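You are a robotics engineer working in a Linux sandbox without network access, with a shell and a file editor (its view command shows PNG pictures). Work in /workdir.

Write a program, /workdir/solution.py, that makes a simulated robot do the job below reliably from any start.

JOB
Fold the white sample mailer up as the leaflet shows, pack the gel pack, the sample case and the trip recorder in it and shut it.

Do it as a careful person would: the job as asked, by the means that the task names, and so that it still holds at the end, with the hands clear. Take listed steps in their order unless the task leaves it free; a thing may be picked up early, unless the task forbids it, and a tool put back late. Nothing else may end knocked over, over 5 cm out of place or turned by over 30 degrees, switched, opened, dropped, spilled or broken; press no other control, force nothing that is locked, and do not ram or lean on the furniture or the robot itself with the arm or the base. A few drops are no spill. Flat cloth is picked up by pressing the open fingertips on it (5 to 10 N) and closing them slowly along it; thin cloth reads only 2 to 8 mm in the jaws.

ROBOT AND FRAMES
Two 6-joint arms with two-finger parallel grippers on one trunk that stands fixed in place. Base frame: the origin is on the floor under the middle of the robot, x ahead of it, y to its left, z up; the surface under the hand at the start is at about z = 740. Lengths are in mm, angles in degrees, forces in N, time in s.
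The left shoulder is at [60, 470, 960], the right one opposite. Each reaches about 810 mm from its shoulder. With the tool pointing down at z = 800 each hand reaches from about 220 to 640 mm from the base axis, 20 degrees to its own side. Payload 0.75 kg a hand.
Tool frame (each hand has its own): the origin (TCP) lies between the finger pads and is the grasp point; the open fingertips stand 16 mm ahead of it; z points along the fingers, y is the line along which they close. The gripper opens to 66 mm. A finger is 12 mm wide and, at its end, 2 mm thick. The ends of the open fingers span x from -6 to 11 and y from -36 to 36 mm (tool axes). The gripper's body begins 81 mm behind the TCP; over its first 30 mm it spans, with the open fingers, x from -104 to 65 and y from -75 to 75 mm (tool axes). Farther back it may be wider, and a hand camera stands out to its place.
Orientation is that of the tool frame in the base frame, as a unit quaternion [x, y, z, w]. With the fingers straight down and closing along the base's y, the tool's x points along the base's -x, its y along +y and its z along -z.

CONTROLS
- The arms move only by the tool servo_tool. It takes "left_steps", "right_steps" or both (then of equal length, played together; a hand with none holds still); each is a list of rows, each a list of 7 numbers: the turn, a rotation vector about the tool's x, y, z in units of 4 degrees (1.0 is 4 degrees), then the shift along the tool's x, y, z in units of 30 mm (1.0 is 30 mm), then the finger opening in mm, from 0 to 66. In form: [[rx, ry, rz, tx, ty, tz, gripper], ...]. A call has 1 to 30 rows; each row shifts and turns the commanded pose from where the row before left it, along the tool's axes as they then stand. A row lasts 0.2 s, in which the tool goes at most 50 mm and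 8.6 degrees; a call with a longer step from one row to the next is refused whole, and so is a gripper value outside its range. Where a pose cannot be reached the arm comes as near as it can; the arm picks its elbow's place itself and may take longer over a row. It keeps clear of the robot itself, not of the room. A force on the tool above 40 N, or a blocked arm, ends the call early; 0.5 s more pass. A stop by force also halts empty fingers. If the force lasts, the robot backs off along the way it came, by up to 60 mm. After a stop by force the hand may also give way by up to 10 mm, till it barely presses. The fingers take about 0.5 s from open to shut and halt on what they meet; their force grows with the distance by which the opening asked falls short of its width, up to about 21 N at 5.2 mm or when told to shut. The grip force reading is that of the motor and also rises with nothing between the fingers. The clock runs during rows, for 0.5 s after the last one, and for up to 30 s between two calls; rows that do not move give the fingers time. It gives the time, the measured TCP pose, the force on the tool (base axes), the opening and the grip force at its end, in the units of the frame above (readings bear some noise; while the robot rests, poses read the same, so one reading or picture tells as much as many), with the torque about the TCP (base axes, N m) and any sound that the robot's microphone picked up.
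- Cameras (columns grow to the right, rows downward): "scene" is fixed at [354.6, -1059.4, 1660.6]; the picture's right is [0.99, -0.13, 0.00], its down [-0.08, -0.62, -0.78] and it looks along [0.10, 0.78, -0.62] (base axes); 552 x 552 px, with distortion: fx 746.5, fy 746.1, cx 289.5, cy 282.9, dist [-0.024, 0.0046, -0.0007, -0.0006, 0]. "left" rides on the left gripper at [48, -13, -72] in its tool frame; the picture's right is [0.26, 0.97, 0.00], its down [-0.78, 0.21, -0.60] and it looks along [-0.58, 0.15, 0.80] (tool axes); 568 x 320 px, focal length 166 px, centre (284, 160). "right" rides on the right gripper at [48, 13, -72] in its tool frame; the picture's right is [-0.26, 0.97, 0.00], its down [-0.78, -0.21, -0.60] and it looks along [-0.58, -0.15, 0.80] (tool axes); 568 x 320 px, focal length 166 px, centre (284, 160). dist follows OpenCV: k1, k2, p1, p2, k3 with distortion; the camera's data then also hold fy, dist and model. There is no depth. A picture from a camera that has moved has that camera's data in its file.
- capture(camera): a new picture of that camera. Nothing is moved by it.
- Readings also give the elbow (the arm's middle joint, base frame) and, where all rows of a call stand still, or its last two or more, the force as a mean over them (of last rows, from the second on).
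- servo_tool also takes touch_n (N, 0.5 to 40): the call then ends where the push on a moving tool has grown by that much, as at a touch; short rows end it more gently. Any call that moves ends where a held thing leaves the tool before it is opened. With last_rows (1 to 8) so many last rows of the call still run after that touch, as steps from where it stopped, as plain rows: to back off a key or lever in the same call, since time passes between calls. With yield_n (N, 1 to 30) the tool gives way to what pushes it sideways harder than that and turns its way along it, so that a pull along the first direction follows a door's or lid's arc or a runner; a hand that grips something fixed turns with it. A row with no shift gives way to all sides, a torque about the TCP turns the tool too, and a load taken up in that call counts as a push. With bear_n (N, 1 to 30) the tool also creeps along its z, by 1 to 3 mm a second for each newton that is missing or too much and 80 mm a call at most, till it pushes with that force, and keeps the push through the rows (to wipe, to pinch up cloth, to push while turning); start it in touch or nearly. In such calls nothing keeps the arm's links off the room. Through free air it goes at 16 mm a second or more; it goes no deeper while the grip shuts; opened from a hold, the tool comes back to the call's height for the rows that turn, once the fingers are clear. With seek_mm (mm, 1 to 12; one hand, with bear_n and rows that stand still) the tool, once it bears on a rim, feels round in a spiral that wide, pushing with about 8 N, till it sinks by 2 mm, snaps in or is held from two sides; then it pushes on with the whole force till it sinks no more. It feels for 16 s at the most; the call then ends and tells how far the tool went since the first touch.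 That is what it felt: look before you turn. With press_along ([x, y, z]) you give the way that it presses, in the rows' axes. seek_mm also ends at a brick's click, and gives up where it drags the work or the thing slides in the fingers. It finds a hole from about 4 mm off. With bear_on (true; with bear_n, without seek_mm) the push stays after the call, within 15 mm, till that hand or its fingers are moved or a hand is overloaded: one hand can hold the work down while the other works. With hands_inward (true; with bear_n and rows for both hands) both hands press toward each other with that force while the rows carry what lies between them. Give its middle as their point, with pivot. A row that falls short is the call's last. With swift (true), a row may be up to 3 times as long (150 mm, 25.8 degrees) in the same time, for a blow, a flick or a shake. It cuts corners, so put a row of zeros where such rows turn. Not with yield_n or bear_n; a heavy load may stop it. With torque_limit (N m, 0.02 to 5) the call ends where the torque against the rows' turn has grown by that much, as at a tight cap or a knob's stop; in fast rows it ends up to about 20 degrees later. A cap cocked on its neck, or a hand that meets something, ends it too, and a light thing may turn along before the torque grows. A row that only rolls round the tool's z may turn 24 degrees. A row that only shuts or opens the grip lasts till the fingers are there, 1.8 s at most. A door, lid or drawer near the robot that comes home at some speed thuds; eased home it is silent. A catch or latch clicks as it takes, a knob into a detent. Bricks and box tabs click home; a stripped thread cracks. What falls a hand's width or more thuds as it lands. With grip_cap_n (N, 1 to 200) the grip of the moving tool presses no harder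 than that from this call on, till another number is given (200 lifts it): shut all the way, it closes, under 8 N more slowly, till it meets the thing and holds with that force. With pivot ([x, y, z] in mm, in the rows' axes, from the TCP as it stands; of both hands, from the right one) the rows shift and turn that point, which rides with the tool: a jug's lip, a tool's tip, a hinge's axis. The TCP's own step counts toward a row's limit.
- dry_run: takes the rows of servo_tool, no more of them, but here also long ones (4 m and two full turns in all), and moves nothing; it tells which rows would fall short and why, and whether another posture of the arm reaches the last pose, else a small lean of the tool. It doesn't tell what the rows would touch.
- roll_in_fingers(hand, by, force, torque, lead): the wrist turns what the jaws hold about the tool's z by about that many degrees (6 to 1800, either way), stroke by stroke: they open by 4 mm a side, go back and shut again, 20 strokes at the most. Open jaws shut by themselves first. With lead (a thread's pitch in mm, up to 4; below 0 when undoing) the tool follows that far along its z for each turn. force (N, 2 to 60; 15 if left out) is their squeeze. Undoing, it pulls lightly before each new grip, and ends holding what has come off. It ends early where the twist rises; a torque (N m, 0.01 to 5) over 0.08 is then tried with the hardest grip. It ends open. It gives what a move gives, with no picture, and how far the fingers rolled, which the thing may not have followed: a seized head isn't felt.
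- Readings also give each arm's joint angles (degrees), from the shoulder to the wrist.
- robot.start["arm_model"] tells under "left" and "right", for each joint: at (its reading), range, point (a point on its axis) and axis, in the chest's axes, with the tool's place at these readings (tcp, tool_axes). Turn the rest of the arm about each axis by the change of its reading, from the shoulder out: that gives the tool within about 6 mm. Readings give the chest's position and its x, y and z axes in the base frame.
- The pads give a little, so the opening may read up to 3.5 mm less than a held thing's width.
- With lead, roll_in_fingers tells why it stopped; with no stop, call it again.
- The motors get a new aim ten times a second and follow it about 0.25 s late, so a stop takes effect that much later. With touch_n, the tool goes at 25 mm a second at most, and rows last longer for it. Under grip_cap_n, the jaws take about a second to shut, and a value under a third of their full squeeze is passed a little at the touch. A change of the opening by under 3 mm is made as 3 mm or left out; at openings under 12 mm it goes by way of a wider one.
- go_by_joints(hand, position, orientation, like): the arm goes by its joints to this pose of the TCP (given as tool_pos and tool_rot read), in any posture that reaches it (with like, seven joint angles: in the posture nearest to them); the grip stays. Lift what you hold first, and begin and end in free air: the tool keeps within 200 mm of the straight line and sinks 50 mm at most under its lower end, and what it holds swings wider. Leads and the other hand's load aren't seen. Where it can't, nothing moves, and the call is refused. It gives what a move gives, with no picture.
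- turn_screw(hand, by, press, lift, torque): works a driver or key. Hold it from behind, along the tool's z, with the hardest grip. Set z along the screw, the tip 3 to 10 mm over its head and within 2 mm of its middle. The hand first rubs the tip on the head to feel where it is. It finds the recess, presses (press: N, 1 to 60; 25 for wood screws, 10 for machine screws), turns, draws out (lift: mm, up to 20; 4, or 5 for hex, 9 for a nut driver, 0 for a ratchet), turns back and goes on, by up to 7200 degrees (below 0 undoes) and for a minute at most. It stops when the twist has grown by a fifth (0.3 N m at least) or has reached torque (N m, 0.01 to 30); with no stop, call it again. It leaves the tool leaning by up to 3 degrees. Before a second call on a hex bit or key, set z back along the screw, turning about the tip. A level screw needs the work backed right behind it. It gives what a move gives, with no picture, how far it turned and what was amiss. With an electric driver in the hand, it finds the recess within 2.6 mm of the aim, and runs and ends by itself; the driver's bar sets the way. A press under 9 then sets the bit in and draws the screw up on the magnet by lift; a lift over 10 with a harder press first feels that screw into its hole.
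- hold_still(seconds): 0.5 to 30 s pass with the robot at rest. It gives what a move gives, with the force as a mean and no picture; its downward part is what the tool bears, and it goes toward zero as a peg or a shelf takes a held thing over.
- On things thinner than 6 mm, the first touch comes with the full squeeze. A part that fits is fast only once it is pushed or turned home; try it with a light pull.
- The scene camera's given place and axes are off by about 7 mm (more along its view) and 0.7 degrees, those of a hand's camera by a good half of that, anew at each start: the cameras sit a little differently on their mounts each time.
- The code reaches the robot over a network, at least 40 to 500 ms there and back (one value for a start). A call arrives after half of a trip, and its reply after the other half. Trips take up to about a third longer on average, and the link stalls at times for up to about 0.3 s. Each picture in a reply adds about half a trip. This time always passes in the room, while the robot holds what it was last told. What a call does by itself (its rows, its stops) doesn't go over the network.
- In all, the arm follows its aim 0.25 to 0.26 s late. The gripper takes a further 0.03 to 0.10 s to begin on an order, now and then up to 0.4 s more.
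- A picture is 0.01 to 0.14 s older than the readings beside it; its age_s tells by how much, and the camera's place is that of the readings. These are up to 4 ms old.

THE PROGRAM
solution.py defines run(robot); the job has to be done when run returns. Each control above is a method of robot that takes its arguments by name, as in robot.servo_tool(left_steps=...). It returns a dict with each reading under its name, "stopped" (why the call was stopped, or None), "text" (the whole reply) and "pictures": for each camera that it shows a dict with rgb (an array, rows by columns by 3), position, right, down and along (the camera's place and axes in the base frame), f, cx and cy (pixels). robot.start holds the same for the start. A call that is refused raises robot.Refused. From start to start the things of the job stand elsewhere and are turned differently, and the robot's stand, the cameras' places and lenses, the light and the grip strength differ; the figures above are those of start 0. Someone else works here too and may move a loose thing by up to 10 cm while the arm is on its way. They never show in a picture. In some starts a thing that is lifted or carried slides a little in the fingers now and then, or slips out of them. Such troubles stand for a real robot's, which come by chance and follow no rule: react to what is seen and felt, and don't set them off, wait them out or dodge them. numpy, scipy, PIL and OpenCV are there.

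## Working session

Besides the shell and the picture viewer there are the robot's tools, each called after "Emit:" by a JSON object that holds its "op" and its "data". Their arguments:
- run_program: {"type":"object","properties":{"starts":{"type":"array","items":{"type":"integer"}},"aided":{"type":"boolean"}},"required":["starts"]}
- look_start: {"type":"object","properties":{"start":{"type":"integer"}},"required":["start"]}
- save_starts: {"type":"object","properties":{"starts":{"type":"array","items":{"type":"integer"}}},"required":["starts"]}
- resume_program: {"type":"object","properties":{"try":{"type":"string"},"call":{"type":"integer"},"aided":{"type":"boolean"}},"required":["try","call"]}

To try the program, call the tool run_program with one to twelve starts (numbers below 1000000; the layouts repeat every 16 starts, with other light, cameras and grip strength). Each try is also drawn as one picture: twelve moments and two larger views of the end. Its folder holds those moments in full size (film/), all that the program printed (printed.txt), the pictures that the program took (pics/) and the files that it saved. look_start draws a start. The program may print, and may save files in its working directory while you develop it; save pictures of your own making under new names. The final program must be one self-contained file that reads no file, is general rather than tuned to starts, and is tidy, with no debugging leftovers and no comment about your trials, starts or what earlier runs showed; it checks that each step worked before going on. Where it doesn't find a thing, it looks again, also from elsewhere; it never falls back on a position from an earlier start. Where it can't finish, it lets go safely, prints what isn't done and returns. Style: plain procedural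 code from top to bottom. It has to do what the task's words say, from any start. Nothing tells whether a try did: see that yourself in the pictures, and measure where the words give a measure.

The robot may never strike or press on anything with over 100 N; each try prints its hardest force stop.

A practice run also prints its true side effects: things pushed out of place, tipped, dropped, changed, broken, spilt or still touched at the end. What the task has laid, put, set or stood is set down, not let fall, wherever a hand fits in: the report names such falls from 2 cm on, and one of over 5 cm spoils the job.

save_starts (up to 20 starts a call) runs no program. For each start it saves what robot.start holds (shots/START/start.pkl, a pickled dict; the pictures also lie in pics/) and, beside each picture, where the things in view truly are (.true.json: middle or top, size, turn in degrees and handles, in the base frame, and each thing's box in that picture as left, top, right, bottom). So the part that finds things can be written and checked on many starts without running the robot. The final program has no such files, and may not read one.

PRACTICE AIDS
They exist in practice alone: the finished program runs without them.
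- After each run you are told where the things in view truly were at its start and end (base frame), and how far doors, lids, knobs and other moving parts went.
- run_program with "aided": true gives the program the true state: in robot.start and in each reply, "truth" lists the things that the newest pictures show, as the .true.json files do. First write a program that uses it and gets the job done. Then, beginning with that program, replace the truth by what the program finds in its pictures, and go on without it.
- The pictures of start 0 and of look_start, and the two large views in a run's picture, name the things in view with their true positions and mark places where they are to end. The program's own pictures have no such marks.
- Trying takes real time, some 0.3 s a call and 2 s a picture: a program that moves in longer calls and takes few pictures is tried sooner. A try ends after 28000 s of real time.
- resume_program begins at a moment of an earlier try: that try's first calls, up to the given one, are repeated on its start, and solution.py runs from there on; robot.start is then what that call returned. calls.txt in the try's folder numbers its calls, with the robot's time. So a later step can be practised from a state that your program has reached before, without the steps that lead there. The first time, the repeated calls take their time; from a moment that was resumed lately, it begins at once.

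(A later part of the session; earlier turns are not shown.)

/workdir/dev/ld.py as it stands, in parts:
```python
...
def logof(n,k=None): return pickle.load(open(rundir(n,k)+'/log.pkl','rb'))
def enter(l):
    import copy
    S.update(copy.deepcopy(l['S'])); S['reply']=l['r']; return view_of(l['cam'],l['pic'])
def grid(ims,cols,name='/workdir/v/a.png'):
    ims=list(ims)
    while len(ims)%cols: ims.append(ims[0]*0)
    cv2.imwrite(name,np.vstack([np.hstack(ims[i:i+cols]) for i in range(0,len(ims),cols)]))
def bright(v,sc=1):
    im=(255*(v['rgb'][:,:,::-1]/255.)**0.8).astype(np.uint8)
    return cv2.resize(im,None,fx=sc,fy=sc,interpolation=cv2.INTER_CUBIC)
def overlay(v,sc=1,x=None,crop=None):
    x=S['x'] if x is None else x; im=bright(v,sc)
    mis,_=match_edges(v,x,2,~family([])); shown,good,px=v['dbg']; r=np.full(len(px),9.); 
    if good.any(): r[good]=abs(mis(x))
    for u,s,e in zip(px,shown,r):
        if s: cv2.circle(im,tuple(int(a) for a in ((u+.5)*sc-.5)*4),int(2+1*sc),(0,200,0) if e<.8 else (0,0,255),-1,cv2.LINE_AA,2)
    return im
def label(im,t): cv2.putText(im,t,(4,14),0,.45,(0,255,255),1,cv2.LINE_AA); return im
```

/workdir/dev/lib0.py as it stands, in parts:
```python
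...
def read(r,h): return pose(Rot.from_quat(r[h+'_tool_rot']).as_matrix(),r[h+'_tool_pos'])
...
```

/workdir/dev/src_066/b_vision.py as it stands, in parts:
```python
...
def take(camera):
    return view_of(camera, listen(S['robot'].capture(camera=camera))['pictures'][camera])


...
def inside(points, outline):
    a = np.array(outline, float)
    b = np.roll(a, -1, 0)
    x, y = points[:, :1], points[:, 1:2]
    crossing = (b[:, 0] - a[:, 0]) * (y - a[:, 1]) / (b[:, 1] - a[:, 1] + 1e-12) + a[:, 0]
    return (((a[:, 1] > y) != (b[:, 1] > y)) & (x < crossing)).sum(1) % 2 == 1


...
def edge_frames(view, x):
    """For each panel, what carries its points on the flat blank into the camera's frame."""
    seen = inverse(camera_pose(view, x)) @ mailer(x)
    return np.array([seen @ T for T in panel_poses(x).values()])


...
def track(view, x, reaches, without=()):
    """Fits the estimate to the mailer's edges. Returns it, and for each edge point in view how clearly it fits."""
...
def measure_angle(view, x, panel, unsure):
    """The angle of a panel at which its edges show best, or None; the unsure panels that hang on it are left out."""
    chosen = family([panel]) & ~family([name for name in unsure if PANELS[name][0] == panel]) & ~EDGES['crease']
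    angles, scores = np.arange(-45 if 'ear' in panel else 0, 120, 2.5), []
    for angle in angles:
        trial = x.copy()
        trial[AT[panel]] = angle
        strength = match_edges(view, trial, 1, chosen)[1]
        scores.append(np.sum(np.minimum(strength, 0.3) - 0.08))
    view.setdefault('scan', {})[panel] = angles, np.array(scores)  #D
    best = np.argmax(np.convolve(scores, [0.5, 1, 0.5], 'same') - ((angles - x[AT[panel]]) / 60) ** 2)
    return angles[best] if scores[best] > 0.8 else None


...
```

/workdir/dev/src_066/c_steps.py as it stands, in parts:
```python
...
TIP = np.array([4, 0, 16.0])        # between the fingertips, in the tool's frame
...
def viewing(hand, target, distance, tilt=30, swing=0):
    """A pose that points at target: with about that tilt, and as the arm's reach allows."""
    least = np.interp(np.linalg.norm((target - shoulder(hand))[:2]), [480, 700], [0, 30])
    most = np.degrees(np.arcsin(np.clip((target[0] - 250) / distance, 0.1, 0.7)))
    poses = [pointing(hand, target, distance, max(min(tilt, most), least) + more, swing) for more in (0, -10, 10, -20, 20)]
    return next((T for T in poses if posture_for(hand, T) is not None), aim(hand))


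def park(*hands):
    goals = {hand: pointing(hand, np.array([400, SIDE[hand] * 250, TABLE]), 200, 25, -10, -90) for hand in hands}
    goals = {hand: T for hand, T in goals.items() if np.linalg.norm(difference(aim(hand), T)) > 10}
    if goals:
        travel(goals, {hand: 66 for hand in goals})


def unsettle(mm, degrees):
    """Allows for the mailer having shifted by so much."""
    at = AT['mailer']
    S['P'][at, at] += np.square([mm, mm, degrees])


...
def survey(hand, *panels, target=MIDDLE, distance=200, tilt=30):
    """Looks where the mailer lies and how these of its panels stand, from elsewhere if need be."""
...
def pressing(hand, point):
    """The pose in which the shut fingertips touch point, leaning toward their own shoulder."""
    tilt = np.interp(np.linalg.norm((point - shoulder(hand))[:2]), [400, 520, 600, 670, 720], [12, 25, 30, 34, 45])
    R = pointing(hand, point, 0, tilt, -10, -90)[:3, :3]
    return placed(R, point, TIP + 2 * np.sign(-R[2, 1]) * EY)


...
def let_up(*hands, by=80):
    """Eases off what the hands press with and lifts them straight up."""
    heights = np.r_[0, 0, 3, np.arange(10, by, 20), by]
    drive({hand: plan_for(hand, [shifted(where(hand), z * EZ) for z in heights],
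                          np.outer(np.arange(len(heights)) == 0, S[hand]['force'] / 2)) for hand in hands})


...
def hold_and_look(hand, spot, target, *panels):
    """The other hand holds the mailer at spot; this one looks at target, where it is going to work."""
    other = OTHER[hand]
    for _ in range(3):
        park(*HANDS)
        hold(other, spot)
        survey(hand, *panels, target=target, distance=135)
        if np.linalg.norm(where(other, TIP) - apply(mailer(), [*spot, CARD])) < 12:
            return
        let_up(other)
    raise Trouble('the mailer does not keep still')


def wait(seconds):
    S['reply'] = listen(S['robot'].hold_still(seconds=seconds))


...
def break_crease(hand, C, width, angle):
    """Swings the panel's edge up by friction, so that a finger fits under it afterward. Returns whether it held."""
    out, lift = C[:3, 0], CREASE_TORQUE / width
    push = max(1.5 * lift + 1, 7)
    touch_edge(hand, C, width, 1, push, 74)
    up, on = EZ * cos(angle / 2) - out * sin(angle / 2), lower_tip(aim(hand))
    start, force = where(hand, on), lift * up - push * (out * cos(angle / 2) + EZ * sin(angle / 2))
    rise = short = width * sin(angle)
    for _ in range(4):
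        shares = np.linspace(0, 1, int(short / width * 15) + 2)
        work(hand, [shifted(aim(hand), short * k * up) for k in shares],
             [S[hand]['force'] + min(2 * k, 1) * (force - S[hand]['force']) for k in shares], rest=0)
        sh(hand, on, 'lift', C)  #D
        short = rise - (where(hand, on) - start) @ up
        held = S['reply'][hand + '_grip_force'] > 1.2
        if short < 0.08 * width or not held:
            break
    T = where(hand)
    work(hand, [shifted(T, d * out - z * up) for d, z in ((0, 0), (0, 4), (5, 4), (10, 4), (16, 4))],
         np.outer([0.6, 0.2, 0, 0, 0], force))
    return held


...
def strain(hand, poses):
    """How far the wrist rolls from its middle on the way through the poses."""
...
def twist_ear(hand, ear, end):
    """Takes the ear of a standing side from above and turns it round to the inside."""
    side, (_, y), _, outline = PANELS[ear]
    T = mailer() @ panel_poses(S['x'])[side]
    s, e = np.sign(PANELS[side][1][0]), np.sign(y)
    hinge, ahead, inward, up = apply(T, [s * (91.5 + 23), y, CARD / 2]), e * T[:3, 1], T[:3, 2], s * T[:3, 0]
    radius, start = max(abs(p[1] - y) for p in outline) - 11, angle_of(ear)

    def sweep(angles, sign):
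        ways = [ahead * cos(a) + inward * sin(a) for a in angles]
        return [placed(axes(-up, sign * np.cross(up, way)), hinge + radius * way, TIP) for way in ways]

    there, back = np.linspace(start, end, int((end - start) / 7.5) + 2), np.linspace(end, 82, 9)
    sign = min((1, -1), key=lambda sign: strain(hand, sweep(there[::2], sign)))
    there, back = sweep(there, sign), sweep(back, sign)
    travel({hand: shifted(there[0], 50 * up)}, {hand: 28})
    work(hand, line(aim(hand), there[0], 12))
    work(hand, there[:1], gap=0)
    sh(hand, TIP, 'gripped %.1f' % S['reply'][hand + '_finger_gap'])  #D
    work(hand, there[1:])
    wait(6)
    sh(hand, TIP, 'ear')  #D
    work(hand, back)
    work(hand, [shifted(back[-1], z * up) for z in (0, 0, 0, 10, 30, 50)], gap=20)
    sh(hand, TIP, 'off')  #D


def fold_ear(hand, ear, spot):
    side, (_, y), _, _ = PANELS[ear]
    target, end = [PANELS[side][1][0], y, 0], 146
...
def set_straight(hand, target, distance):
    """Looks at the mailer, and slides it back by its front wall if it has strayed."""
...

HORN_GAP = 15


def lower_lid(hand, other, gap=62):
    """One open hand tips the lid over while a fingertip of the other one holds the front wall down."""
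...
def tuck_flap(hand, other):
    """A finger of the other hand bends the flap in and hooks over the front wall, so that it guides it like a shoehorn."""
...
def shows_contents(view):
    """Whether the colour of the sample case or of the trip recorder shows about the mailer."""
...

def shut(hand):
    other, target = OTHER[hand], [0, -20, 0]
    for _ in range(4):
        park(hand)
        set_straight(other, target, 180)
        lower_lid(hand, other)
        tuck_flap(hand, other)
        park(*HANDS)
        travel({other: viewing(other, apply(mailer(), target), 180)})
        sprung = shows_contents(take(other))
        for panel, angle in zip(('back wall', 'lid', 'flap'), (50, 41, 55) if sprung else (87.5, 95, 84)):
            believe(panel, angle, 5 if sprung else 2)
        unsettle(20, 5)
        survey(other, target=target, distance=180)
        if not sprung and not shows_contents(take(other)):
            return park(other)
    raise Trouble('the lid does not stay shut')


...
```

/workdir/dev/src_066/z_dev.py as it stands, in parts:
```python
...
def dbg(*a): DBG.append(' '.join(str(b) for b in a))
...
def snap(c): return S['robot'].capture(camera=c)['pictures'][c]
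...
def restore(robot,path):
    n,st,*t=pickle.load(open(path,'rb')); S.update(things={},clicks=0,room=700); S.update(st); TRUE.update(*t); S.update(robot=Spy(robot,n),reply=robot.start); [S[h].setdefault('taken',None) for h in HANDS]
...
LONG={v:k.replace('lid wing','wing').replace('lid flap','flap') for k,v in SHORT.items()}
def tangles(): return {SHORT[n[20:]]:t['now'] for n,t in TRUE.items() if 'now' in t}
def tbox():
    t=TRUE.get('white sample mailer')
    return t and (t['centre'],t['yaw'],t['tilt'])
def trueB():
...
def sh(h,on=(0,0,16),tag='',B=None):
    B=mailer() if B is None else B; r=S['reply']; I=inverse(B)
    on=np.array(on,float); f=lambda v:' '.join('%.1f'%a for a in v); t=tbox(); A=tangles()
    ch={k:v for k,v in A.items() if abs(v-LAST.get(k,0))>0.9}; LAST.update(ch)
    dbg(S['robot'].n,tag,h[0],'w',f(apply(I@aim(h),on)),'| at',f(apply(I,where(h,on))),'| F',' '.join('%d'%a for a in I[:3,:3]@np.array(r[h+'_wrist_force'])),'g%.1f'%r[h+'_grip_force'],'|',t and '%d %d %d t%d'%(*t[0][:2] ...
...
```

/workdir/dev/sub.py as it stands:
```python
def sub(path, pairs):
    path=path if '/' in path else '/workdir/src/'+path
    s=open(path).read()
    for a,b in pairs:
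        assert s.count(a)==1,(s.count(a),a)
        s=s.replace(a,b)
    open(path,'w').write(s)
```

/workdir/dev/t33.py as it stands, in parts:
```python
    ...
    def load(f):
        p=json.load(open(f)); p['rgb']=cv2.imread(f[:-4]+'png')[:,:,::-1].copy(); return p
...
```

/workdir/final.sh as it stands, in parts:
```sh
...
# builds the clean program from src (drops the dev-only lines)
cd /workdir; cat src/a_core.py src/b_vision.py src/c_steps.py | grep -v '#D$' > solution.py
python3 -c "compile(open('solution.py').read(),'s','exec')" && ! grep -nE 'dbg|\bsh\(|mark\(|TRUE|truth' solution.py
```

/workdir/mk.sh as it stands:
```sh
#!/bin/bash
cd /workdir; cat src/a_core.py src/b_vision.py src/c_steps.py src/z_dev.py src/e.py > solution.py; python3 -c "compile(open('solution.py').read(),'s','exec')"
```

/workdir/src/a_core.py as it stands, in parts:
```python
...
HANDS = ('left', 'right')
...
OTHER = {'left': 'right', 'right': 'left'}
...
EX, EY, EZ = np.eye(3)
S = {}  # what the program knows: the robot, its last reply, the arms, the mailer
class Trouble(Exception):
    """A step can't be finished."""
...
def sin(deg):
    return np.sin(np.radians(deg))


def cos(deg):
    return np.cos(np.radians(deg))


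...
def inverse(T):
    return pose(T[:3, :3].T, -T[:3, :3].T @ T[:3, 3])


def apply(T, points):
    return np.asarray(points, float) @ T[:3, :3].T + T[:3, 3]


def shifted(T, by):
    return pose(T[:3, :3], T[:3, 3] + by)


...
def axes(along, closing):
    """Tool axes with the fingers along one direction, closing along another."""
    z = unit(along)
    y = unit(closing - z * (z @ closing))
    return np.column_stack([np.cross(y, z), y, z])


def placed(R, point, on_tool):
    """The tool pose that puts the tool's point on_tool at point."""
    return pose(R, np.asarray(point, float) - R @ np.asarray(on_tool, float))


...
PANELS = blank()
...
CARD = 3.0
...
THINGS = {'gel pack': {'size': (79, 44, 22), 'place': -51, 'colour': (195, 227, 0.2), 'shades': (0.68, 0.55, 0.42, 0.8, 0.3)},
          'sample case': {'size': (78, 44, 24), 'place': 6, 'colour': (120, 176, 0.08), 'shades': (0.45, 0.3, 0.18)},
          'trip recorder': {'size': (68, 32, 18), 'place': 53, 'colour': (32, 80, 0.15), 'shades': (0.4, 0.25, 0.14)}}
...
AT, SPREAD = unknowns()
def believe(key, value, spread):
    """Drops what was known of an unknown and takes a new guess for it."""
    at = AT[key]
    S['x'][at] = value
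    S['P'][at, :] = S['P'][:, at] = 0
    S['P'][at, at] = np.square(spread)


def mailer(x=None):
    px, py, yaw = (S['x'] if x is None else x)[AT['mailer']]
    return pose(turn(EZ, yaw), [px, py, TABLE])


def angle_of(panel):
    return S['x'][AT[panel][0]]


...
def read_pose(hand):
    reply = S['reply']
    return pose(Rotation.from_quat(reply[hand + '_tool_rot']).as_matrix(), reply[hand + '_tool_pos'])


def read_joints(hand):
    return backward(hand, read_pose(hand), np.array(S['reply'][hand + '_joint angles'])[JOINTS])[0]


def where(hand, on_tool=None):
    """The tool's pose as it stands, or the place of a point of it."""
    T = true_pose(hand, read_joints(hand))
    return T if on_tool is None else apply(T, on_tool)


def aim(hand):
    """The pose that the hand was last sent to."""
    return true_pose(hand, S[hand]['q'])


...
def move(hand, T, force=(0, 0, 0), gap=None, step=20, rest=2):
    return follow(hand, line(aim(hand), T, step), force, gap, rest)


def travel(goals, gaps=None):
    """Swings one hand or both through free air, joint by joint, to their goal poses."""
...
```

View /workdir/v/a.png

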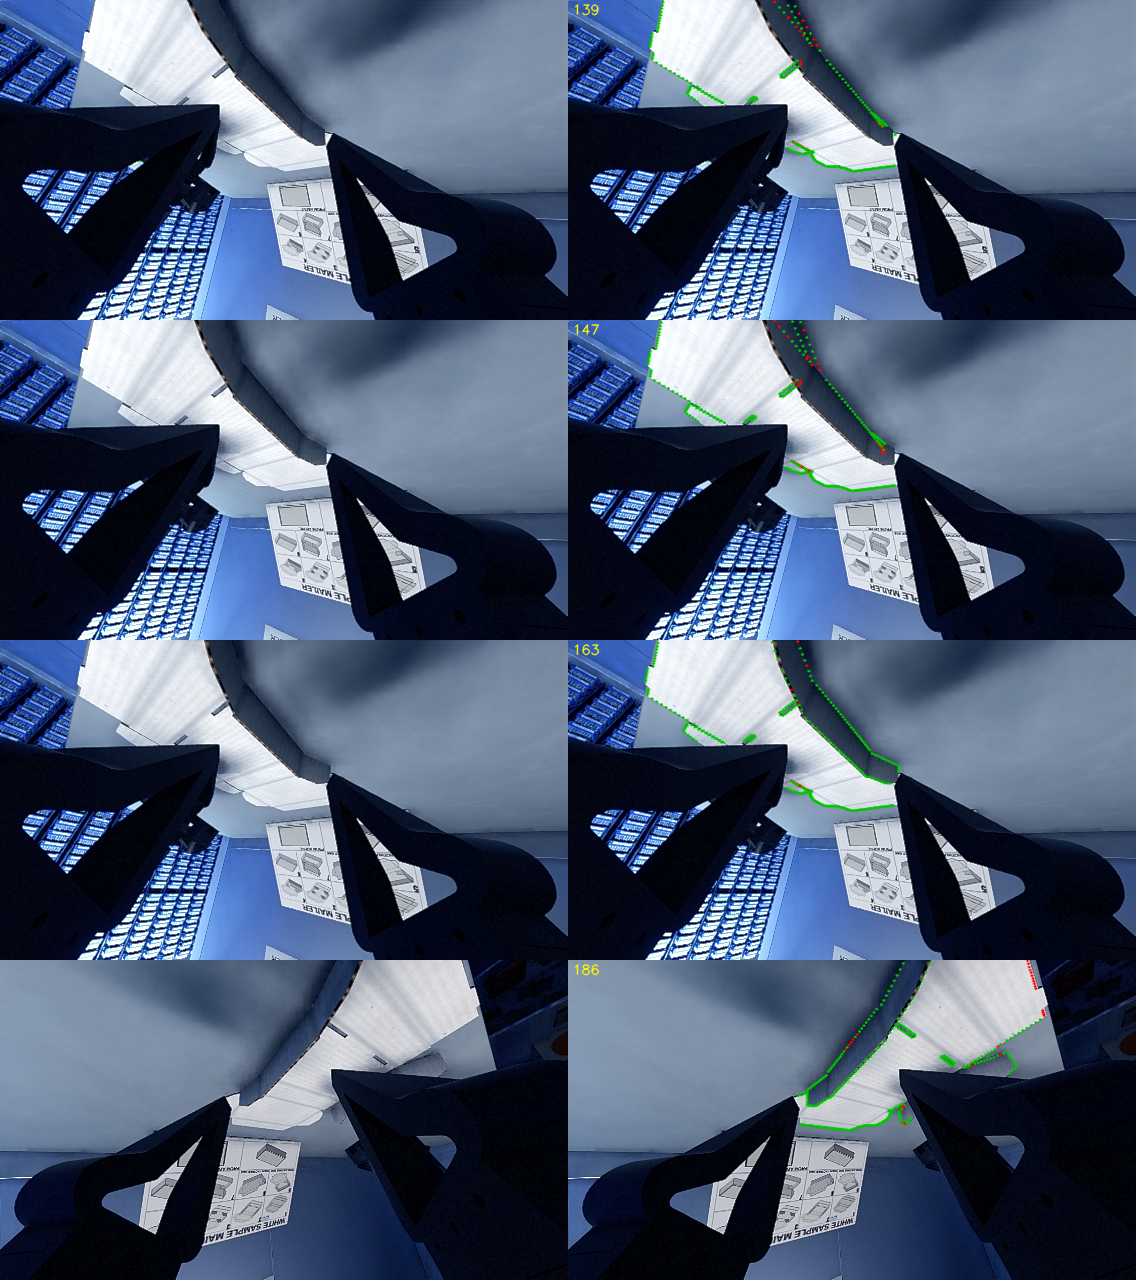

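```bash
cd /workdir; for k in 102 116; do echo == $k; awk '/MARK gel/,/MARK trip/' runs/070_start$k/dbg.txt | grep -B4 -A12 STOP | cut -c1-210; done; for k in 100 110; do echo == $k; awk '/MARK trip/,0' runs/070_start$k/dbg.txt | cut -c1-170; done
```

```text
== 102
443 survey r err 2.1 1.9 0.7 beR 83/86 flap 52/44 beL 83/86
445 spot right sample case q0.99 (array([ 378.7, -443. ]), 89) ([377.0, -446.0, 752.0], 269.0, 0)
446 down r w -0.0 0.0 11.0 | at 0.4 0.8 9.1 | F 0 -1 -2 g0.2 | 410 -50 -1 t0 
447 picked 43.2 r w -0.0 0.0 11.0 | at 0.5 0.2 9.1 | F 0 -3 0 g32.3 | 410 -50 -1 t0 
448 STOP stopped in row 5 (right hand): the held thing left the tool; the commanded pose is now the pick<pack<attempt
453 spot right sample case q1.00 (array([ 376. , -438.7]), 87) ([374.0, -440.0, 752.0], 266.0, 0)
   miss right [ 3.5 -4.   6.1  0.   1.2  0.2]
455 survey r err 1.8 1.9 0.8 beR 83/86 flap 52/44 beL 83/86
457 spot right sample case q1.00 (array([ 375.6, -437.7]), 86) ([374.0, -440.0, 752.0], 266.0, 0)
458 down r w -0.0 0.0 11.0 | at 1.8 2.6 9.7 | F 0 3 -1 g0.1 | 410 -50 -1 t0 
459 picked 43.2 r w -0.0 0.0 11.0 | at 2.0 1.9 9.9 | F 0 -1 0 g33.5 | 410 -50 -1 t0 
in hand [-2.1 -0.  -1.8  0.   1.2 -0. ] [0.6, 0.92, 0.92, 0.93] 1
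467 put r w 6.0 4.1 14.0 | at 7.6 2.9 12.8 | F -7 -9 2 g32.8 | 410 -50 -1 t0 
470 spot right sample case q1.00 (array([419.1, -46.7]), 90) ([418.0, -46.0, 755.0], 89.0, 0)
MARK sample 471 t=1412
473 spot right trip recorder q1.00 (array([ 478. , -446.2]), 88) ([476.0, -449.0, 749.0], 89.0, 0)
475 survey r err 1.9 1.9 0.8 beR 83/86 flap 52/44 beL 83/86
== 116
443 survey r err -2.3 2.3 -0.7 flap 55/47 beR 82/86 beL 81/86
445 spot right trip recorder q1.00 (array([ 474.5, -447. ]), 90) ([477.0, -448.0, 749.0], -90.0, 0)
446 down r w -0.0 0.0 7.0 | at 1.1 -0.4 7.0 | F -2 7 2 g0.1 | 421 -50 1 t0 
447 picked 31.0 r w -0.0 0.0 7.0 | at 1.6 -0.8 7.2 | F -1 5 0 g21.0 | 421 -50 1 t0 
448 STOP stopped in row 5 (right hand): the held thing left the tool; the commanded pose is now the pick<pack<attempt
453 spot right trip recorder q1.00 (array([ 473.7, -439.4]), 79) ([473.0, -441.0, 749.0], 259.0, 0)
455 survey r err -2.3 2.8 -0.6 flap 55/47 beR 82/86 feR 86/89 beL 81/86
457 spot right trip recorder q1.00 (array([ 470.4, -440.2]), 78) ([473.0, -441.0, 749.0], 259.0, 0)
458 down r w -0.0 0.0 7.0 | at 0.4 -0.6 6.9 | F 0 2 0 g0.1 | 421 -50 1 t0 
459 picked 31.2 r w -0.0 0.0 7.0 | at 1.1 -1.4 7.3 | F 0 2 1 g21.7 | 421 -50 1 t0 
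in hand [ 0.4 -0.   0.4 -0.   0.3  0. ] [0.6, 0.69, 0.67, 0.69] 1
467 put r w 53.0 11.4 10.0 | at 54.6 9.6 8.1 | F -12 -12 2 g20.8 | 421 -50 1 t0 
470 spot right trip recorder q1.00 (array([474.6, -40.5]), 90) ([476.0, -42.0, 752.0], 90.0, 0)
MARK trip 471 t=1335
== 100
MARK trip 449 t=1154
451 survey r err -4.2 3.9 -0.0 beR 82/86 flap 56/48 beL 82/86
453 claw r w -0.0 -56.3 40.3 | at -1.1 -57.3 37.8 | F 2 0 17 g7.3 | 423 -47 0 t0 
455 behind l w -0.0 151.9 39.0 | at -0.6 153.2 37.5 | F -4 2 0 g0.0 | 423 -47 0 t0 
456 lid 88 10 l w -0.0 74.6 73.5 | at -2.6 75.0 70.9 | F -8 7 4 g0.0 | 423 -47 0 t0 beR=89.2 back=86.3 lid=11.9 beL=89.2
457 lid 90 30 l w -0.0 53.7 67.9 | at -1.0 56.1 63.7 | F -8 11 5 g0.0 | 423 -47 0 t0 feR=90.9 front=90.6 back=90.6 lid=26.5
458 lid 90 52 l w -0.0 39.0 56.5 | at -0.8 40.6 51.4 | F -6 7 6 g0.8 | 423 -47 0 t0 feR=89.6 lid=52.3
459 alone l w -0.0 39.0 56.5 | at -0.6 42.4 48.3 | F -3 1 3 g0.2 | 423 -47 0 t0 front=89.3 lid=54.7
460 ready r w -0.0 -94.0 46.3 | at -1.8 -94.8 43.8 | F 2 1 -1 g0.1 | 423 -47 0 t0 lid=70.1
461 horn 14.5 r w -0.0 -76.0 46.2 | at -0.5 -77.3 45.4 | F -8 -7 2 g0.0 | 424 -47 0 t0 flap=52.5
462 horn 13.9 r w -0.0 -68.0 47.2 | at 0.9 -73.0 45.1 | F -8 -10 1 g0.1 | 425 -48 0 t0 flap=64.2 lid=67.5
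463 horn 13.9 r w -0.0 -61.0 47.3 | at 2.0 -67.6 43.8 | F -8 -10 0 g0.1 | 426 -49 0 t0 flap=77.3 lid=65.4
464 horn 14.9 r w -0.0 -52.0 45.8 | at 2.3 -56.2 44.4 | F -11 -17 4 g0.3 | 427 -53 -1 t0 front=90.6 beR=90.2 flap=104.6 lid=60.8 beL=90.2
465 horn 14.9 r w -0.0 -50.0 38.3 | at -1.5 -51.6 33.6 | F -9 -14 4 g0.1 | 423 -48 0 t0 front=89.6 lid=66.7
466 press l w -0.0 38.9 44.8 | at -1.3 38.4 42.0 | F 3 -3 11 g0.2 | 423 -48 0 t0 beR=89.1 back=84.8 flap=98.1 lid=76.1 beL=89.1
467 press7 l w -0.0 36.5 37.8 | at -0.5 36.0 33.4 | F -5 4 9 g0.8 | 423 -48 -1 t0 back=86.2 flap=99.5 lid=84.9
467 press r w -0.0 -50.0 38.3 | at -1.5 -52.7 33.2 | F 1 1 -1 g0.7 | 423 -48 -1 t0 
468 press10 l w -0.0 36.5 37.8 | at -2.1 37.2 30.3 | F 6 -7 9 g0.9 | 423 -47 -1 t0 wR=95.9 lid=88.0
468 press r w -0.0 -50.0 38.3 | at -2.2 -52.1 33.3 | F 0 2 -2 g0.6 | 423 -47 -1 t0 
469 captured l w -0.0 36.5 37.8 | at -5.1 37.9 29.2 | F 5 -5 5 g0.8 | 419 -49 -1 t0 flap=89.2 lid=89.4
470 shut l w -0.0 31.3 30.1 | at -0.3 33.8 26.5 | F -5 6 10 g1.9 | 424 -52 -1 t0 beR=94.3 back=90.7 flap=87.4 lid=93.0 beL=94.2
478 survey r err -3.7 4.4 -0.3 feR 86/89 top 89/86 inner 89/92 beR 82/89 beL 82/89
MARK shut 480 t=1225
== 110
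MARK trip 492 t=1282
494 survey r err -3.7 -4.5 -0.5 flap 56/48 beR 82/85 beL 82/86 sL 85/89 feL 86/89 top 89/92 inner 89/86
496 claw r w -0.0 -56.3 40.3 | at -0.2 -57.1 38.1 | F 0 0 19 g8.1 | 430 -40 2 t0 
498 behind l w -0.0 154.1 36.2 | at 2.3 154.2 35.2 | F 3 -1 -1 g0.0 | 430 -40 2 t0 
499 lid 88 10 l w 0.0 74.6 73.5 | at -0.9 73.8 72.4 | F -7 7 3 g0.1 | 430 -40 2 t0 lid=7.5 beR=90.0 beL=90.0 back=90.6
500 lid 90 30 l w -0.0 53.7 67.9 | at 3.0 56.8 64.3 | F -6 9 4 g0.0 | 430 -40 2 t0 lid=27.8
501 lid 90 52 l w -0.0 39.0 56.5 | at 2.7 42.0 52.8 | F -5 9 5 g0.0 | 430 -40 2 t0 lid=51.1
502 alone l w -0.0 39.0 56.5 | at 2.0 44.6 48.4 | F 3 -1 0 g0.7 | 430 -41 2 t0 lid=54.3
503 ready r w -0.0 -94.0 46.3 | at -2.3 -93.1 44.8 | F -5 -2 0 g0.0 | 430 -42 2 t0 lid=68.0
504 horn 14.6 r w -0.0 -76.0 46.2 | at -1.0 -75.6 42.3 | F -12 -9 1 g0.0 | 431 -43 2 t0 flap=56.3
505 horn 14.0 r w -0.0 -68.0 47.2 | at 0.1 -72.6 43.2 | F -11 -11 1 g0.1 | 432 -44 2 t0 lid=64.8 flap=64.8
506 horn 14.0 r w -0.0 -61.0 47.3 | at 1.1 -67.0 42.7 | F -12 -12 0 g0.1 | 434 -44 2 t0 lid=62.2 flap=78.5
507 horn 15.1 r w -0.0 -52.0 45.8 | at 1.4 -56.3 44.0 | F -12 -19 3 g0.2 | 435 -47 1 t0 lid=57.5 flap=101.7
508 horn 15.1 r w -0.0 -50.0 38.3 | at -1.5 -52.0 32.9 | F -10 -14 5 g0.8 | 432 -43 1 t0 lid=63.1 flap=103.8 top=91.3 inner=87.7
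509 press l w -0.0 38.9 44.8 | at 3.3 40.4 44.4 | F 2 0 12 g0.0 | 432 -42 1 t0 lid=70.5 flap=98.6 back=86.2
510 press7 l w -0.0 36.5 37.8 | at 3.2 38.8 35.5 | F -4 5 9 g0.5 | 432 -43 1 t0 lid=82.2 flap=100.9
510 press r w -0.0 -50.0 38.3 | at -1.5 -53.2 32.4 | F -2 -2 4 g1.4 | 432 -43 1 t0 
511 press10 l w -0.0 36.5 37.8 | at 2.1 39.6 31.1 | F 3 -4 8 g0.6 | 432 -43 1 t0 lid=86.7 wR=94.1
511 press r w -0.0 -50.0 38.3 | at -1.6 -52.9 32.4 | F -1 0 0 g0.3 | 432 -43 1 t0 
512 captured l w -0.0 36.5 37.8 | at 0.9 40.3 30.1 | F 0 0 5 g0.2 | 431 -44 1 t0 lid=88.0 flap=90.0
513 shut l w -0.0 31.3 30.1 | at 2.5 35.5 26.3 | F -6 6 8 g1.4 | 433 -46 1 t0 lid=93.1 flap=87.0 back=90.6
521 survey r err -2.6 -3.7 -0.3 beR 82/89 beL 82/89 sL 85/89 feL 86/89
MARK shut 523 t=1352
```

```bash
cd /workdir; cp -r src dev/src_070; cat > dev/t35.py <<'E'
# re-measures panel angles in all logged surveys
exec(open('dev/ld.py').read())
import sys
from multiprocessing import Pool
def one(d):
    out=[]
    for l in pickle.load(open(d+'/log.pkl','rb')):
        if l.get('panels') and l['cam']!='scene':
            v=enter(l)
            try: ok=_locate(v,None,l['panels'],0.6)
            except Exception as e: print('EXC',d,l['n'],e); continue
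            p=l['panels'][0]; key=[k for k,n in LONG.items() if n==p][0]
            if key in l['angles']: out.append((d[-12:],l['n'],p,ok,round(angle_of(p)),l['angles'][key]))
    return out
if __name__=='__main__':
    ds=sorted(glob.glob('/workdir/runs/070_*')+glob.glob('/workdir/runs/066_*'))
    R=sum(Pool(os.cpu_count()).map(one,ds),[])
    print(len(R),'fail',sum(not r[3] for r in R))
    for r in R:
        if not r[3] or abs(r[4]-r[5])>9: print(r)
E
nproc; export OMP_NUM_THREADS=1; time timeout 280 python3 dev/t35.py
python3 - <<'E'
exec(open('dev/sub.py').read())
sub('b_vision.py',[('''    """The angle of a panel at which its edges show best, or None; the unsure panels that hang on it are left out."""
''','''    """The angle of a panel at which its edges show best, or None; the unsure panels that hang on it are left out.

    Seen edge-on, its edge would lie on the line of its crease, so that counts for less.
    """
'''),
('''        scores.append(np.sum(np.minimum(strength, 0.3) - 0.08))
''','''        eye = inverse(edge_frames(view, trial)[list(PANELS).index(panel)])[:3, 3] - [*PANELS[panel][1], CARD / 2]
        edge_on = 'ear' not in panel and abs(eye[2]) < 0.16 * np.linalg.norm(np.cross(eye, [*PANELS[panel][2], 0]))
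        scores.append(np.sum(np.minimum(strength, 0.3) - 0.08) * (0.4 if edge_on else 1))
''')])
E
time timeout 280 python3 dev/t35.py
```

```text
2
510 fail 7
('/066_start11', 133, 'left side', True, 54, 86.1)
('/066_start15', 308, 'flap', False, 10, 6.3)
('/066_start15', 317, 'flap', True, 32, 53.5)
('/066_start19', 350, 'front wall', False, 42, 44.2)
('070_start102', 355, 'front wall', False, 42, 44.6)
('070_start103', 139, 'left side', True, 53, 86.6)
('070_start103', 147, 'left side', True, 54, 89.2)
('070_start103', 155, 'left side', True, 57, 90.7)
('070_start104', 312, 'flap', False, 10, 0.2)
('070_start104', 326, 'flap', False, 10, 33.8)
('070_start104', 334, 'flap', False, 55, 53.4)
('/070_start97', 294, 'flap', False, 10, 11.3)
510 fail 7
('/066_start15', 308, 'flap', False, 10, 6.3)
('/066_start15', 317, 'flap', True, 32, 53.5)
('/066_start19', 350, 'front wall', False, 42, 44.2)
('070_start102', 355, 'front wall', False, 42, 44.6)
('070_start104', 312, 'flap', False, 10, 0.2)
('070_start104', 326, 'flap', False, 10, 33.8)
('070_start104', 334, 'flap', False, 55, 53.4)
('/070_start97', 294, 'flap', False, 10, 11.3)
real	2m6.328s
user	3m46.599s
sys	0m2.766s

real	2m4.965s
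user	3m43.441s
sys	0m1.958s
```

```bash
cd /workdir; cat > dev/t34.py <<'E'
exec(open('dev/ld.py').read())
ims=[]
for run,k,ns in ((66,15,(317,)),(70,104,(326,334)),(70,102,(355,))):
  for l in logof(run,k):
    if l['n'] in ns:
        v=enter(l); ok=_locate(v,None,l['panels'],0.6); p=l['panels'][0]; a,s=v.get('scan',{}).get(p,(np.zeros(0),np.zeros(0)))
        print(l['n'],ok,v['res'],p,angle_of(p),l['angles'].get('flap'),' '.join('%d:%.1f'%x for x in zip(a[:32],s[:32])))
        ims+= [bright(v,1),label(overlay(v,1),str(l['n']))]
grid(ims,2)
E
python3 dev/t34.py; awk '/MARK wings/,/MARK flap/' runs/070_start104/dbg.txt | cut -c1-170 | grep -v "arc\|more"
```

```text
317 True [(0.67, 121)] flap 32.343492402903735 53.5 0:-4.1 2:-4.2 5:-4.3 7:-4.5 10:-4.7 12:-4.6 15:-3.1 17:-2.6 20:-2.9 22:-2.7 25:-3.0 27:-1.0 30:2.8 32:4.5 35:2.1 37:1.3 40:0.6 42:-1.1 45:-1.5 47:-1.8 50:-1.1 52:0.2 55:1.3 57:5.0 60:1.9 62:-0.1 65:-1.0 67:-0.9 70:-0.6 72:-0.8 75:-0.3 77:0.2
326 False [(0.55, 132)] flap 10.0 33.8 
334 False [(0.57, 136)] flap 55.0 53.4 
355 False [(0.56, 208)] front wall 42.0 50.6 
MARK wings 290 t=872
293 survey l err 0.5 2.9 -0.2 
296 grip l w -92.5 10.0 16.5 | at -93.3 10.3 14.9 | F 2 1 0 g22.7 | 354 -1 -90 t0 
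297 carried l w 32.9 -29.4 16.5 | at 34.0 -28.4 15.6 | F -6 -3 0 g23.0 | 417 -46 0 t1 
300 survey l err 2.4 0.1 -0.1 
303 hold r w -9.4 126.6 4.1 | at -8.7 124.8 1.6 | F -1 -4 21 g18.2 | 417 -46 0 t0 
305 survey l err 2.9 0.2 -0.3 
308 push l w 33.6 -0.5 -0.4 | at 33.4 -2.6 0.1 | F 7 -7 0 g5.2 | 417 -46 0 t0 
309 lift l w 30.5 -0.5 13.6 | at -6.0 15.3 22.5 | F -1 -1 -6 g0.1 | 414 -45 0 t0 
312 locate left None False [(0.57, 125)] err 7.0 -0.1 -0.1 flap 10/0
312 locate left (110, 32) True [(0.59, 125), (0.61, 127), (0.26, 152), (0.31, 147), (0.33, 119)] err 2.8 1.1 -0.2 
312 survey l flap err 2.8 1.1 -0.2 
315 push l w 33.1 -0.2 -0.9 | at 32.6 0.3 -0.5 | F 11 1 1 g5.1 | 413 -45 0 t0 
316 lift l w 30.0 -0.2 13.1 | at -8.5 17.2 22.9 | F 0 0 -6 g0.0 | 411 -47 -1 t0 flap=5.2
319 survey l flap err 2.9 0.9 -0.1 
322 push l w 34.0 -0.8 -0.8 | at 32.1 -3.1 -0.6 | F 9 -2 1 g5.1 | 411 -47 -1 t0 
323 lift l w 30.9 -0.8 13.2 | at 13.6 -1.6 23.7 | F 4 -2 -6 g2.5 | 410 -48 -2 t0 flap=62.3
326 locate left None False [(0.55, 132)] err 3.8 2.3 0.3 flap 10/33
326 locate left (110, 32) True [(0.57, 132), (0.57, 132), (0.24, 160), (0.3, 152), (0.37, 124)] err 3.0 2.2 -0.2 flap 17/33
326 survey l flap err 3.0 2.2 -0.2 flap 17/33
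331 held l w -0.7 0.0 24.9 | at -2.7 -0.8 26.5 | F 5 4 1 g1.3 | 410 -48 -2 t0 flap=93.8
332 off l w 14.0 249.7 61.6 | at 14.4 249.7 62.6 | F 0 0 0 g0.0 | 410 -48 -2 t0 flap=53.4
334 locate left None False [(0.57, 136)] err 3.0 2.0 -0.2 
334 locate left (110, 32) True [(0.57, 134), (0.57, 134), (0.24, 160), (0.56, 136), (0.26, 102)] err 2.9 0.7 -0.2 
334 survey l flap err 2.9 0.7 -0.2 
MARK flap 335 t=1003
```

View /workdir/v/a.png

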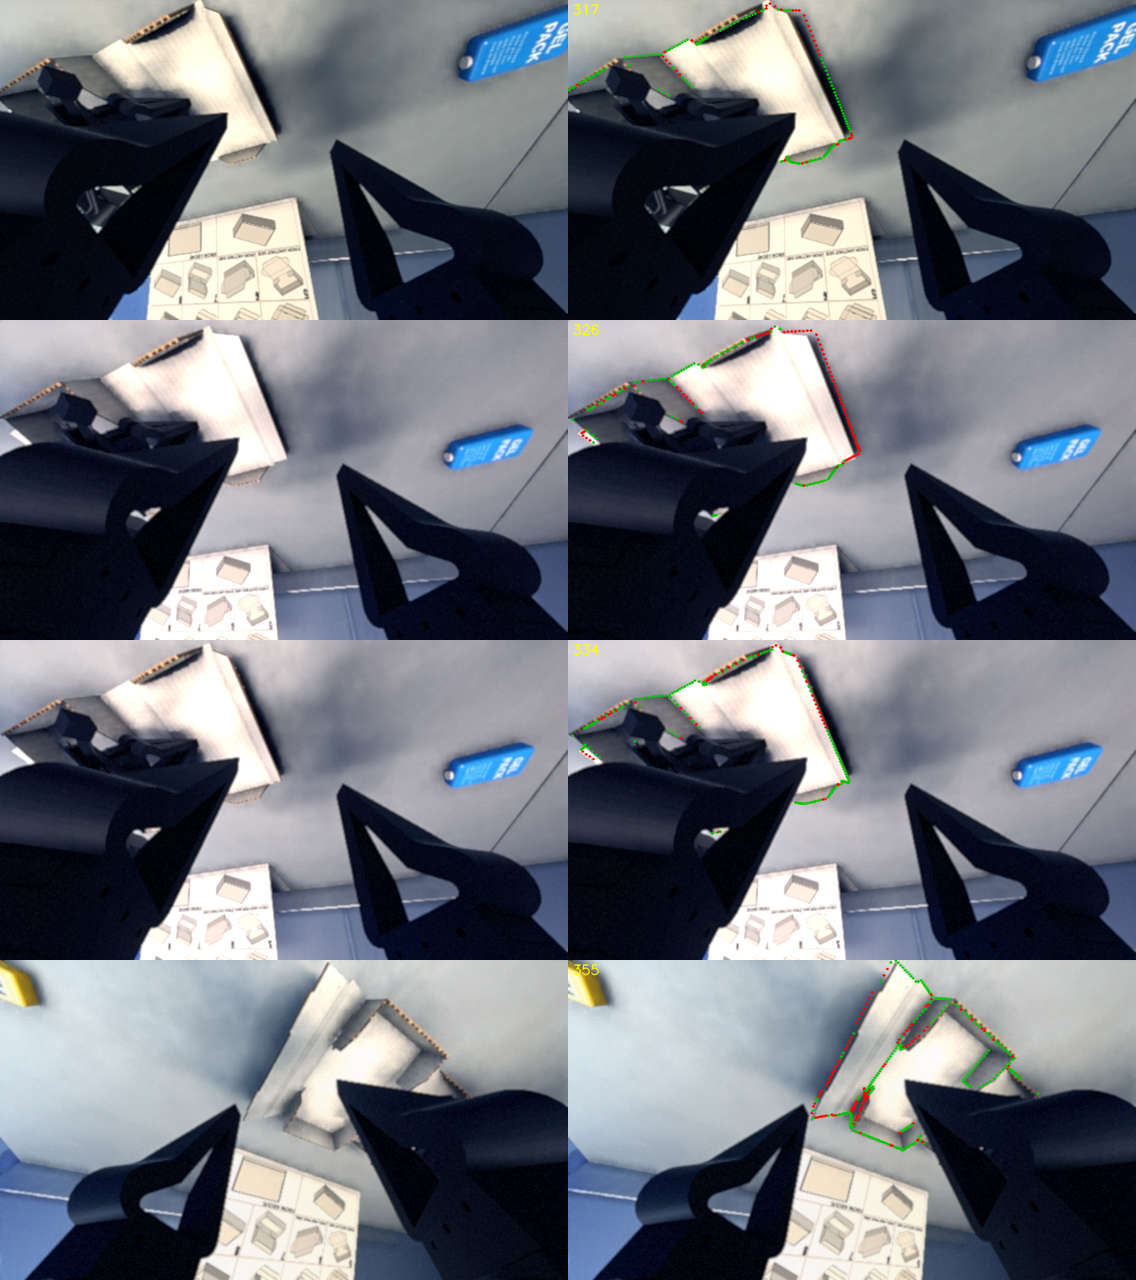

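```bash
cd /workdir; python3 - <<'E'
exec(open('dev/sub.py').read())
sub('c_steps.py',[('''    """Takes the ear of a standing side from above and turns it round to the inside."""
''','''    """Takes the ear of a standing side from above and turns it inward: as far as end, or part way if the wrist runs out."""
'''),
('''    def sweep(angles, sign):
        ways = [ahead * cos(a) + inward * sin(a) for a in angles]
        return [placed(axes(-up, sign * np.cross(up, way)), hinge + radius * way, TIP) for way in ways]

    there, back = np.linspace(start, end, int((end - start) / 7.5) + 2), np.linspace(end, 82, 9)
    sign = min((1, -1), key=lambda sign: strain(hand, sweep(there[::2], sign)))
    there, back = sweep(there, sign), sweep(back, sign)
''','''    def sweep(first, last, sign):
        ways = [ahead * cos(a) + inward * sin(a) for a in np.linspace(first, last, int(abs(last - first) / 7.5) + 2)]
        return [placed(axes(-up, sign * np.cross(up, way)), hinge + radius * way, TIP) for way in ways]

    for end in (end, 60):
        roll, sign = min((strain(hand, sweep(start, end, sign)), sign) for sign in (1, -1))
        dbg('ear roll', start, end, roll)  #D
        if roll < 168:
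            break
    there, back = sweep(start, end, sign), sweep(end, 0.56 * end, sign)
'''),
('''    sh(hand, TIP, 'off')  #D


def fold_ear(''','''    sh(hand, TIP, 'off')  #D
    believe(ear, 0.56 * end, 30)


def fold_ear('''),
('''    for _ in range(3):
        twist_ear(hand, ear, end)
        believe(ear, 82, 30)
''','''    for _ in range(4):
        twist_ear(hand, ear, end)
'''),
('''def shut(hand):
    other, target = OTHER[hand], [0, -20, 0]
    for _ in range(4):
        park(hand)
        set_straight(other, target, 180)
        lower_lid(hand, other)
        tuck_flap(hand, other)
        park(*HANDS)
        travel({other: viewing(other, apply(mailer(), target), 180)})
        sprung = shows_contents(take(other))
        for panel, angle in zip(('back wall', 'lid', 'flap'), (50, 41, 55) if sprung else (87.5, 95, 84)):
            believe(panel, angle, 5 if sprung else 2)
        unsettle(20, 5)
        survey(other, target=target, distance=180)
        if not sprung and not shows_contents(take(other)):
            return park(other)
    raise Trouble('the lid does not stay shut')
''','''def look_at_lid(hand):
    """Returns the lid's angle: it may have sprung open, stand ajar with its flap part way in, or be shut."""
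    park(OTHER[hand])
    travel({hand: viewing(hand, apply(mailer(), UNDER_LID), 180)}, {hand: 66})
    sprung = shows_contents(take(hand))
    for panel, angle in zip(('back wall', 'lid', 'flap'), (50, 41, 55) if sprung else (87.5, 95, 84)):
        believe(panel, angle, 5 if sprung else 2)
    unsettle(20, 5)
    survey(hand, target=UNDER_LID, distance=180)
    if not sprung:
        view, fits = take(hand), []
        for angle in (77, 84, 95):
            believe('lid', angle, 3)
            x, _, clear = track(view, S['x'], (5, 3, 2, 2))
            fits.append((np.sum(clear - 0.25), x[AT['lid'][0]]))
        dbg('lid fits', np.round(fits, 1).tolist(), tangles().get('lid'))  #D
        believe('lid', max(fits)[1], 2)
    return angle_of('lid')


def press_lid_home(hand):
    """Presses on the front of a lid that stands ajar."""
    T = pressing(hand, apply(mailer(), [0, -28, 42]))
    travel({hand: shifted(T, 75 * EZ)}, {hand: 0})
    for z in (45, 25, 18, 12, 6, 0):
        move(hand, shifted(T, z * EZ), np.interp(z, [12, 25], [-12, 0]) * EZ, step=7)
        sh(hand, TIP, 'home')  #D
        if where(hand)[2, 3] > aim(hand)[2, 3] + 3:
            break
    wait(5)
    let_up(hand)


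def shut(hand):
    other = OTHER[hand]
    for _ in range(5):
        if angle_of('lid') > 65:
            press_lid_home(other)
        else:
            park(hand)
            set_straight(other, UNDER_LID, 180)
            lower_lid(hand, other)
            tuck_flap(hand, other)
        if look_at_lid(other) > 89:
            return park(other)
    raise Trouble('the lid does not stay shut')
'''),
('''HORN_GAP = 15
''','''HORN_GAP = 15
UNDER_LID = (0, -20, 0)
''')])
E
cat > src/e.py <<'E'
def tr(tag):
    snap('scene'); B=trueB()
    print(tag,tbox(),{k:v for k,v in tangles().items() if k in('back','lid','flap','wL','wR')},*['%s %s t%d'%(n[:4],apply(inverse(B),TRUE[n]['centre']).round().astype(int),TRUE[n]['tilt']) for n in THINGS if n in TRUE])
def main(robot):
    restore(robot,'/workdir/runs/070_start100/mark_trip.pkl')
    for h in HANDS: S[h].update(command=read_pose(h),q=read_joints(h),trips=0,force=np.zeros(3),gap=66)
    tr('start')
    for h in HANDS: print(h,apply(inverse(trueB()),where(h,TIP)),S['reply'][h+'_finger_gap'])
    snap('left'); snap('right')
    if robot.start['time_s']>1330:
        a=look_at_lid('right'); print('lid',a); tr('looked')
        shut('left'); tr('end')
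E
./mk.sh
```

```text
(no output)
```

Emit:
{"op": "resume_program", "data": {"try": "069_start100", "call": 527, "aided": true}}

```text
start 100: the program ran to its end; ended at 1377 s after 25 calls; force stops 0; side effects: none; picture: runs/071_start100/film.png
truly, at the start (base frame, mm): white sample mailer middle [412.0, 45.0, 741.0], turned -176.0 degrees; gel pack middle [509.0, 309.0, 751.0], turned -161.0 degrees; white sample mailer inside top [413.0, 44.0, 743.0], turned -176.0 degrees; sample case middle [687.0, -293.0, 752.0], turned 123.0 degrees; trip recorder middle [435.0, -330.0, 749.0], turned 149.0 degrees; white sample mailer right front ear middle [295.0, 118.0, 741.0], turned to -0.0 degrees (shut 90.0, open 0.0); white sample mailer front wall middle [407.0, 124.0, 741.0], turned to -0.0 degrees (shut 90.0, open 0.0); white sample mailer wall top middle [406.0, 148.0, 741.0], turned to -0.0 degrees (shut 90.0, open 0.0); white sample mailer inner wall middle [404.0, 173.0, 741.0], turned to 0.0 degrees (shut 90.0, open 0.0); white sample mailer right side middle [300.0, 38.0, 741.0], turned to 0.0 degrees (shut 90.0, open 0.0); white sample mailer right back ear middle [305.0, -39.0, 741.0], turned to 0.0 degrees (shut 90.0, open 0.0); white sample mailer right lid wing middle [320.0, -115.0, 741.0], turned to 0.0 degrees (shut 90.0, open 0.0); white sample mailer back wall middle [418.0, -33.0, 741.0], turned to -0.0 degrees (shut 90.0, open 0.0); white sample mailer left front ear middle [520.0, 133.0, 741.0], turned to -0.0 degrees (shut 90.0, open 0.0); white sample mailer lid flap middle [427.0, -174.0, 741.0], turned to 0.0 degrees (shut 90.0, open 0.0); white sample mailer lid middle [422.0, -105.0, 741.0], turned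 to -0.0 degrees (shut 90.0, open 0.0)
truly, at the end (base frame, mm): white sample mailer wall top middle [420.0, -131.0, 785.0], turned to 88.2 degrees (shut 90.0, open 0.0); white sample mailer front wall middle [420.0, -135.0, 763.0], turned to 89.3 degrees (shut 90.0, open 0.0); white sample mailer inner wall middle [421.0, -128.0, 764.0], turned to 90.8 degrees (shut 90.0, open 0.0); white sample mailer lid middle [421.0, -71.0, 781.0], turned to 96.3 degrees (shut 90.0, open 0.0); white sample mailer right side middle [513.0, -79.0, 763.0], turned to 89.9 degrees (shut 90.0, open 0.0); white sample mailer back wall middle [422.0, -20.0, 763.0], turned to 87.3 degrees (shut 90.0, open 0.0)
truly, parts that move: white sample mailer right front ear turns from 90 (shut) to 0 (open) degrees: -0 at the start, -27.9 to 147 on the way, 89.5 at the end; white sample mailer front wall turns from 90 (shut) to 0 (open) degrees: -0 at the start, -0.1 to 91.8 on the way, 89.3 at the end; white sample mailer wall top turns from 90 (shut) to 0 (open) degrees: -0 at the start, -0.1 to 98.1 on the way, 88.2 at the end; white sample mailer inner wall turns from 90 (shut) to 0 (open) degrees: 0 at the start, -1.5 to 110.7 on the way, 90.8 at the end; white sample mailer right side turns from 90 (shut) to 0 (open) degrees: 0 at the start, 0 to 146.4 on the way, 89.9 at the end; white sample mailer right back ear turns from 90 (shut) to 0 (open) degrees: 0 at the start, -27.9 to 146.8 on the way, 89.2 at the end; white sample mailer right lid wing turns from 90 (shut) to 0 (open) degrees: 0 at the start, 0 to 161.5 on the way, 94.5 at the end; white sample mailer back wall turns from 90 (shut) to 0 (open) degrees: -0 at the start, -0.6 to 90.7 on the way, 87.3 at the end
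start ([420.0, -80.0, 741.0], -1.0, 0) {'wR': 94.5, 'back': 43.4, 'flap': 92.2, 'lid': 81.2, 'wL': 95.3} gel  [-52   0  14] t0 samp [-7 -5 15] t0 trip [51  4 12] t0
left [-84.5 378.4 167.1] 66.0
right [ -77.7 -222.   168.3] 65.7
lid 94.92831667856099
looked ([420.0, -80.0, 741.0], -1.0, 0) {'wR': 94.5, 'back': 85.7, 'flap': 92.2, 'lid': 81.2, 'wL': 95.3} gel  [-52   0  14] t0 samp [-7 -5 15] t0 trip [51  4 12] t0
end ([421.0, -78.0, 741.0], -1.0, 0) {'wR': 94.5, 'back': 87.3, 'flap': 83.1, 'lid': 96.3, 'wL': 95.0} gel  [-51   0  14] t0 samp [-8 -8 15] t0 trip [50  2 12] t0
```

```bash
cd /workdir; cat runs/071_start100/dbg.txt | cut -c1-220; cat > dev/t34.py <<'E'
exec(open('dev/ld.py').read())
ims=[]
for l in logof(71,100):
    if 'look_at_lid' in l['tag']:
        v=enter(l); print(l['n'],l['tag']); ims+= [label(overlay(v,1),str(l['n']))]
grid(ims,2)
E
python3 dev/t34.py
```

```text
456 locate right None False [(0.49, 341)] err -2.3 36.9 0.0 beR 82/89 wR 97/94 flap 84/92 lid 95/81 beL 82/89
456 locate right (110, 32) True [(0.49, 357), (0.47, 303), (0.59, 318), (0.52, 321), (0.27, 281)] err -2.8 0.3 3.1 beR 82/89 wR 97/94 back 88/85 flap 84/92 lid 95/81 beL 82/89
456 survey r err -2.8 0.3 3.1 beR 82/89 wR 97/94 back 88/85 flap 84/92 lid 95/81 beL 82/89
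lid fits [[78.9, 75.2], [94.5, 84.3], [104.4, 94.9]] 81.2
460 home r w 1.1 -26.5 87.8 | at 1.4 -27.5 88.4 | F 4 2 0 g19.4 | 420 -80 -1 t0 feR=89.5 front=89.3 top=88.4 inner=90.7 sR=89.0 beR=89.2 wR=94.5 back=85.7 feL=89.5 flap=92.2 lid=81.2 wL=95.3 sL=89.0 beL=89.2
461 home r w 1.1 -26.5 67.8 | at 0.8 -26.9 68.7 | F -3 -2 -2 g19.3 | 420 -80 -1 t0 
462 home r w 1.1 -26.6 60.8 | at -1.0 -28.6 55.2 | F 0 1 1 g19.1 | 420 -80 -1 t0 flap=89.9 lid=88.2
463 home r w 1.1 -26.5 54.8 | at -4.0 -31.2 43.2 | F 0 0 2 g19.8 | 419 -80 -1 t0 back=87.7 flap=85.5 lid=94.1
464 home r w 1.1 -26.5 48.8 | at -4.0 -30.2 39.8 | F -3 -2 2 g19.4 | 419 -80 -1 t0 sR=89.9 flap=83.0 lid=96.3 sL=89.9
465 home r w 1.1 -26.5 42.8 | at -2.1 -28.2 39.5 | F -5 -5 11 g19.6 | 421 -78 -1 t0 
471 survey r err -4.0 0.5 2.8 beR 82/89 wR 97/94 beL 82/89
lid fits [[91.6, 76.6], [100.8, 85.6], [122.5, 96.2]] 96.3
454 look_at_lid
456 survey<survey<look_at_lid
457 look_at_lid
469 look_at_lid<shut
471 survey<survey<look_at_lid
472 look_at_lid<shut
```

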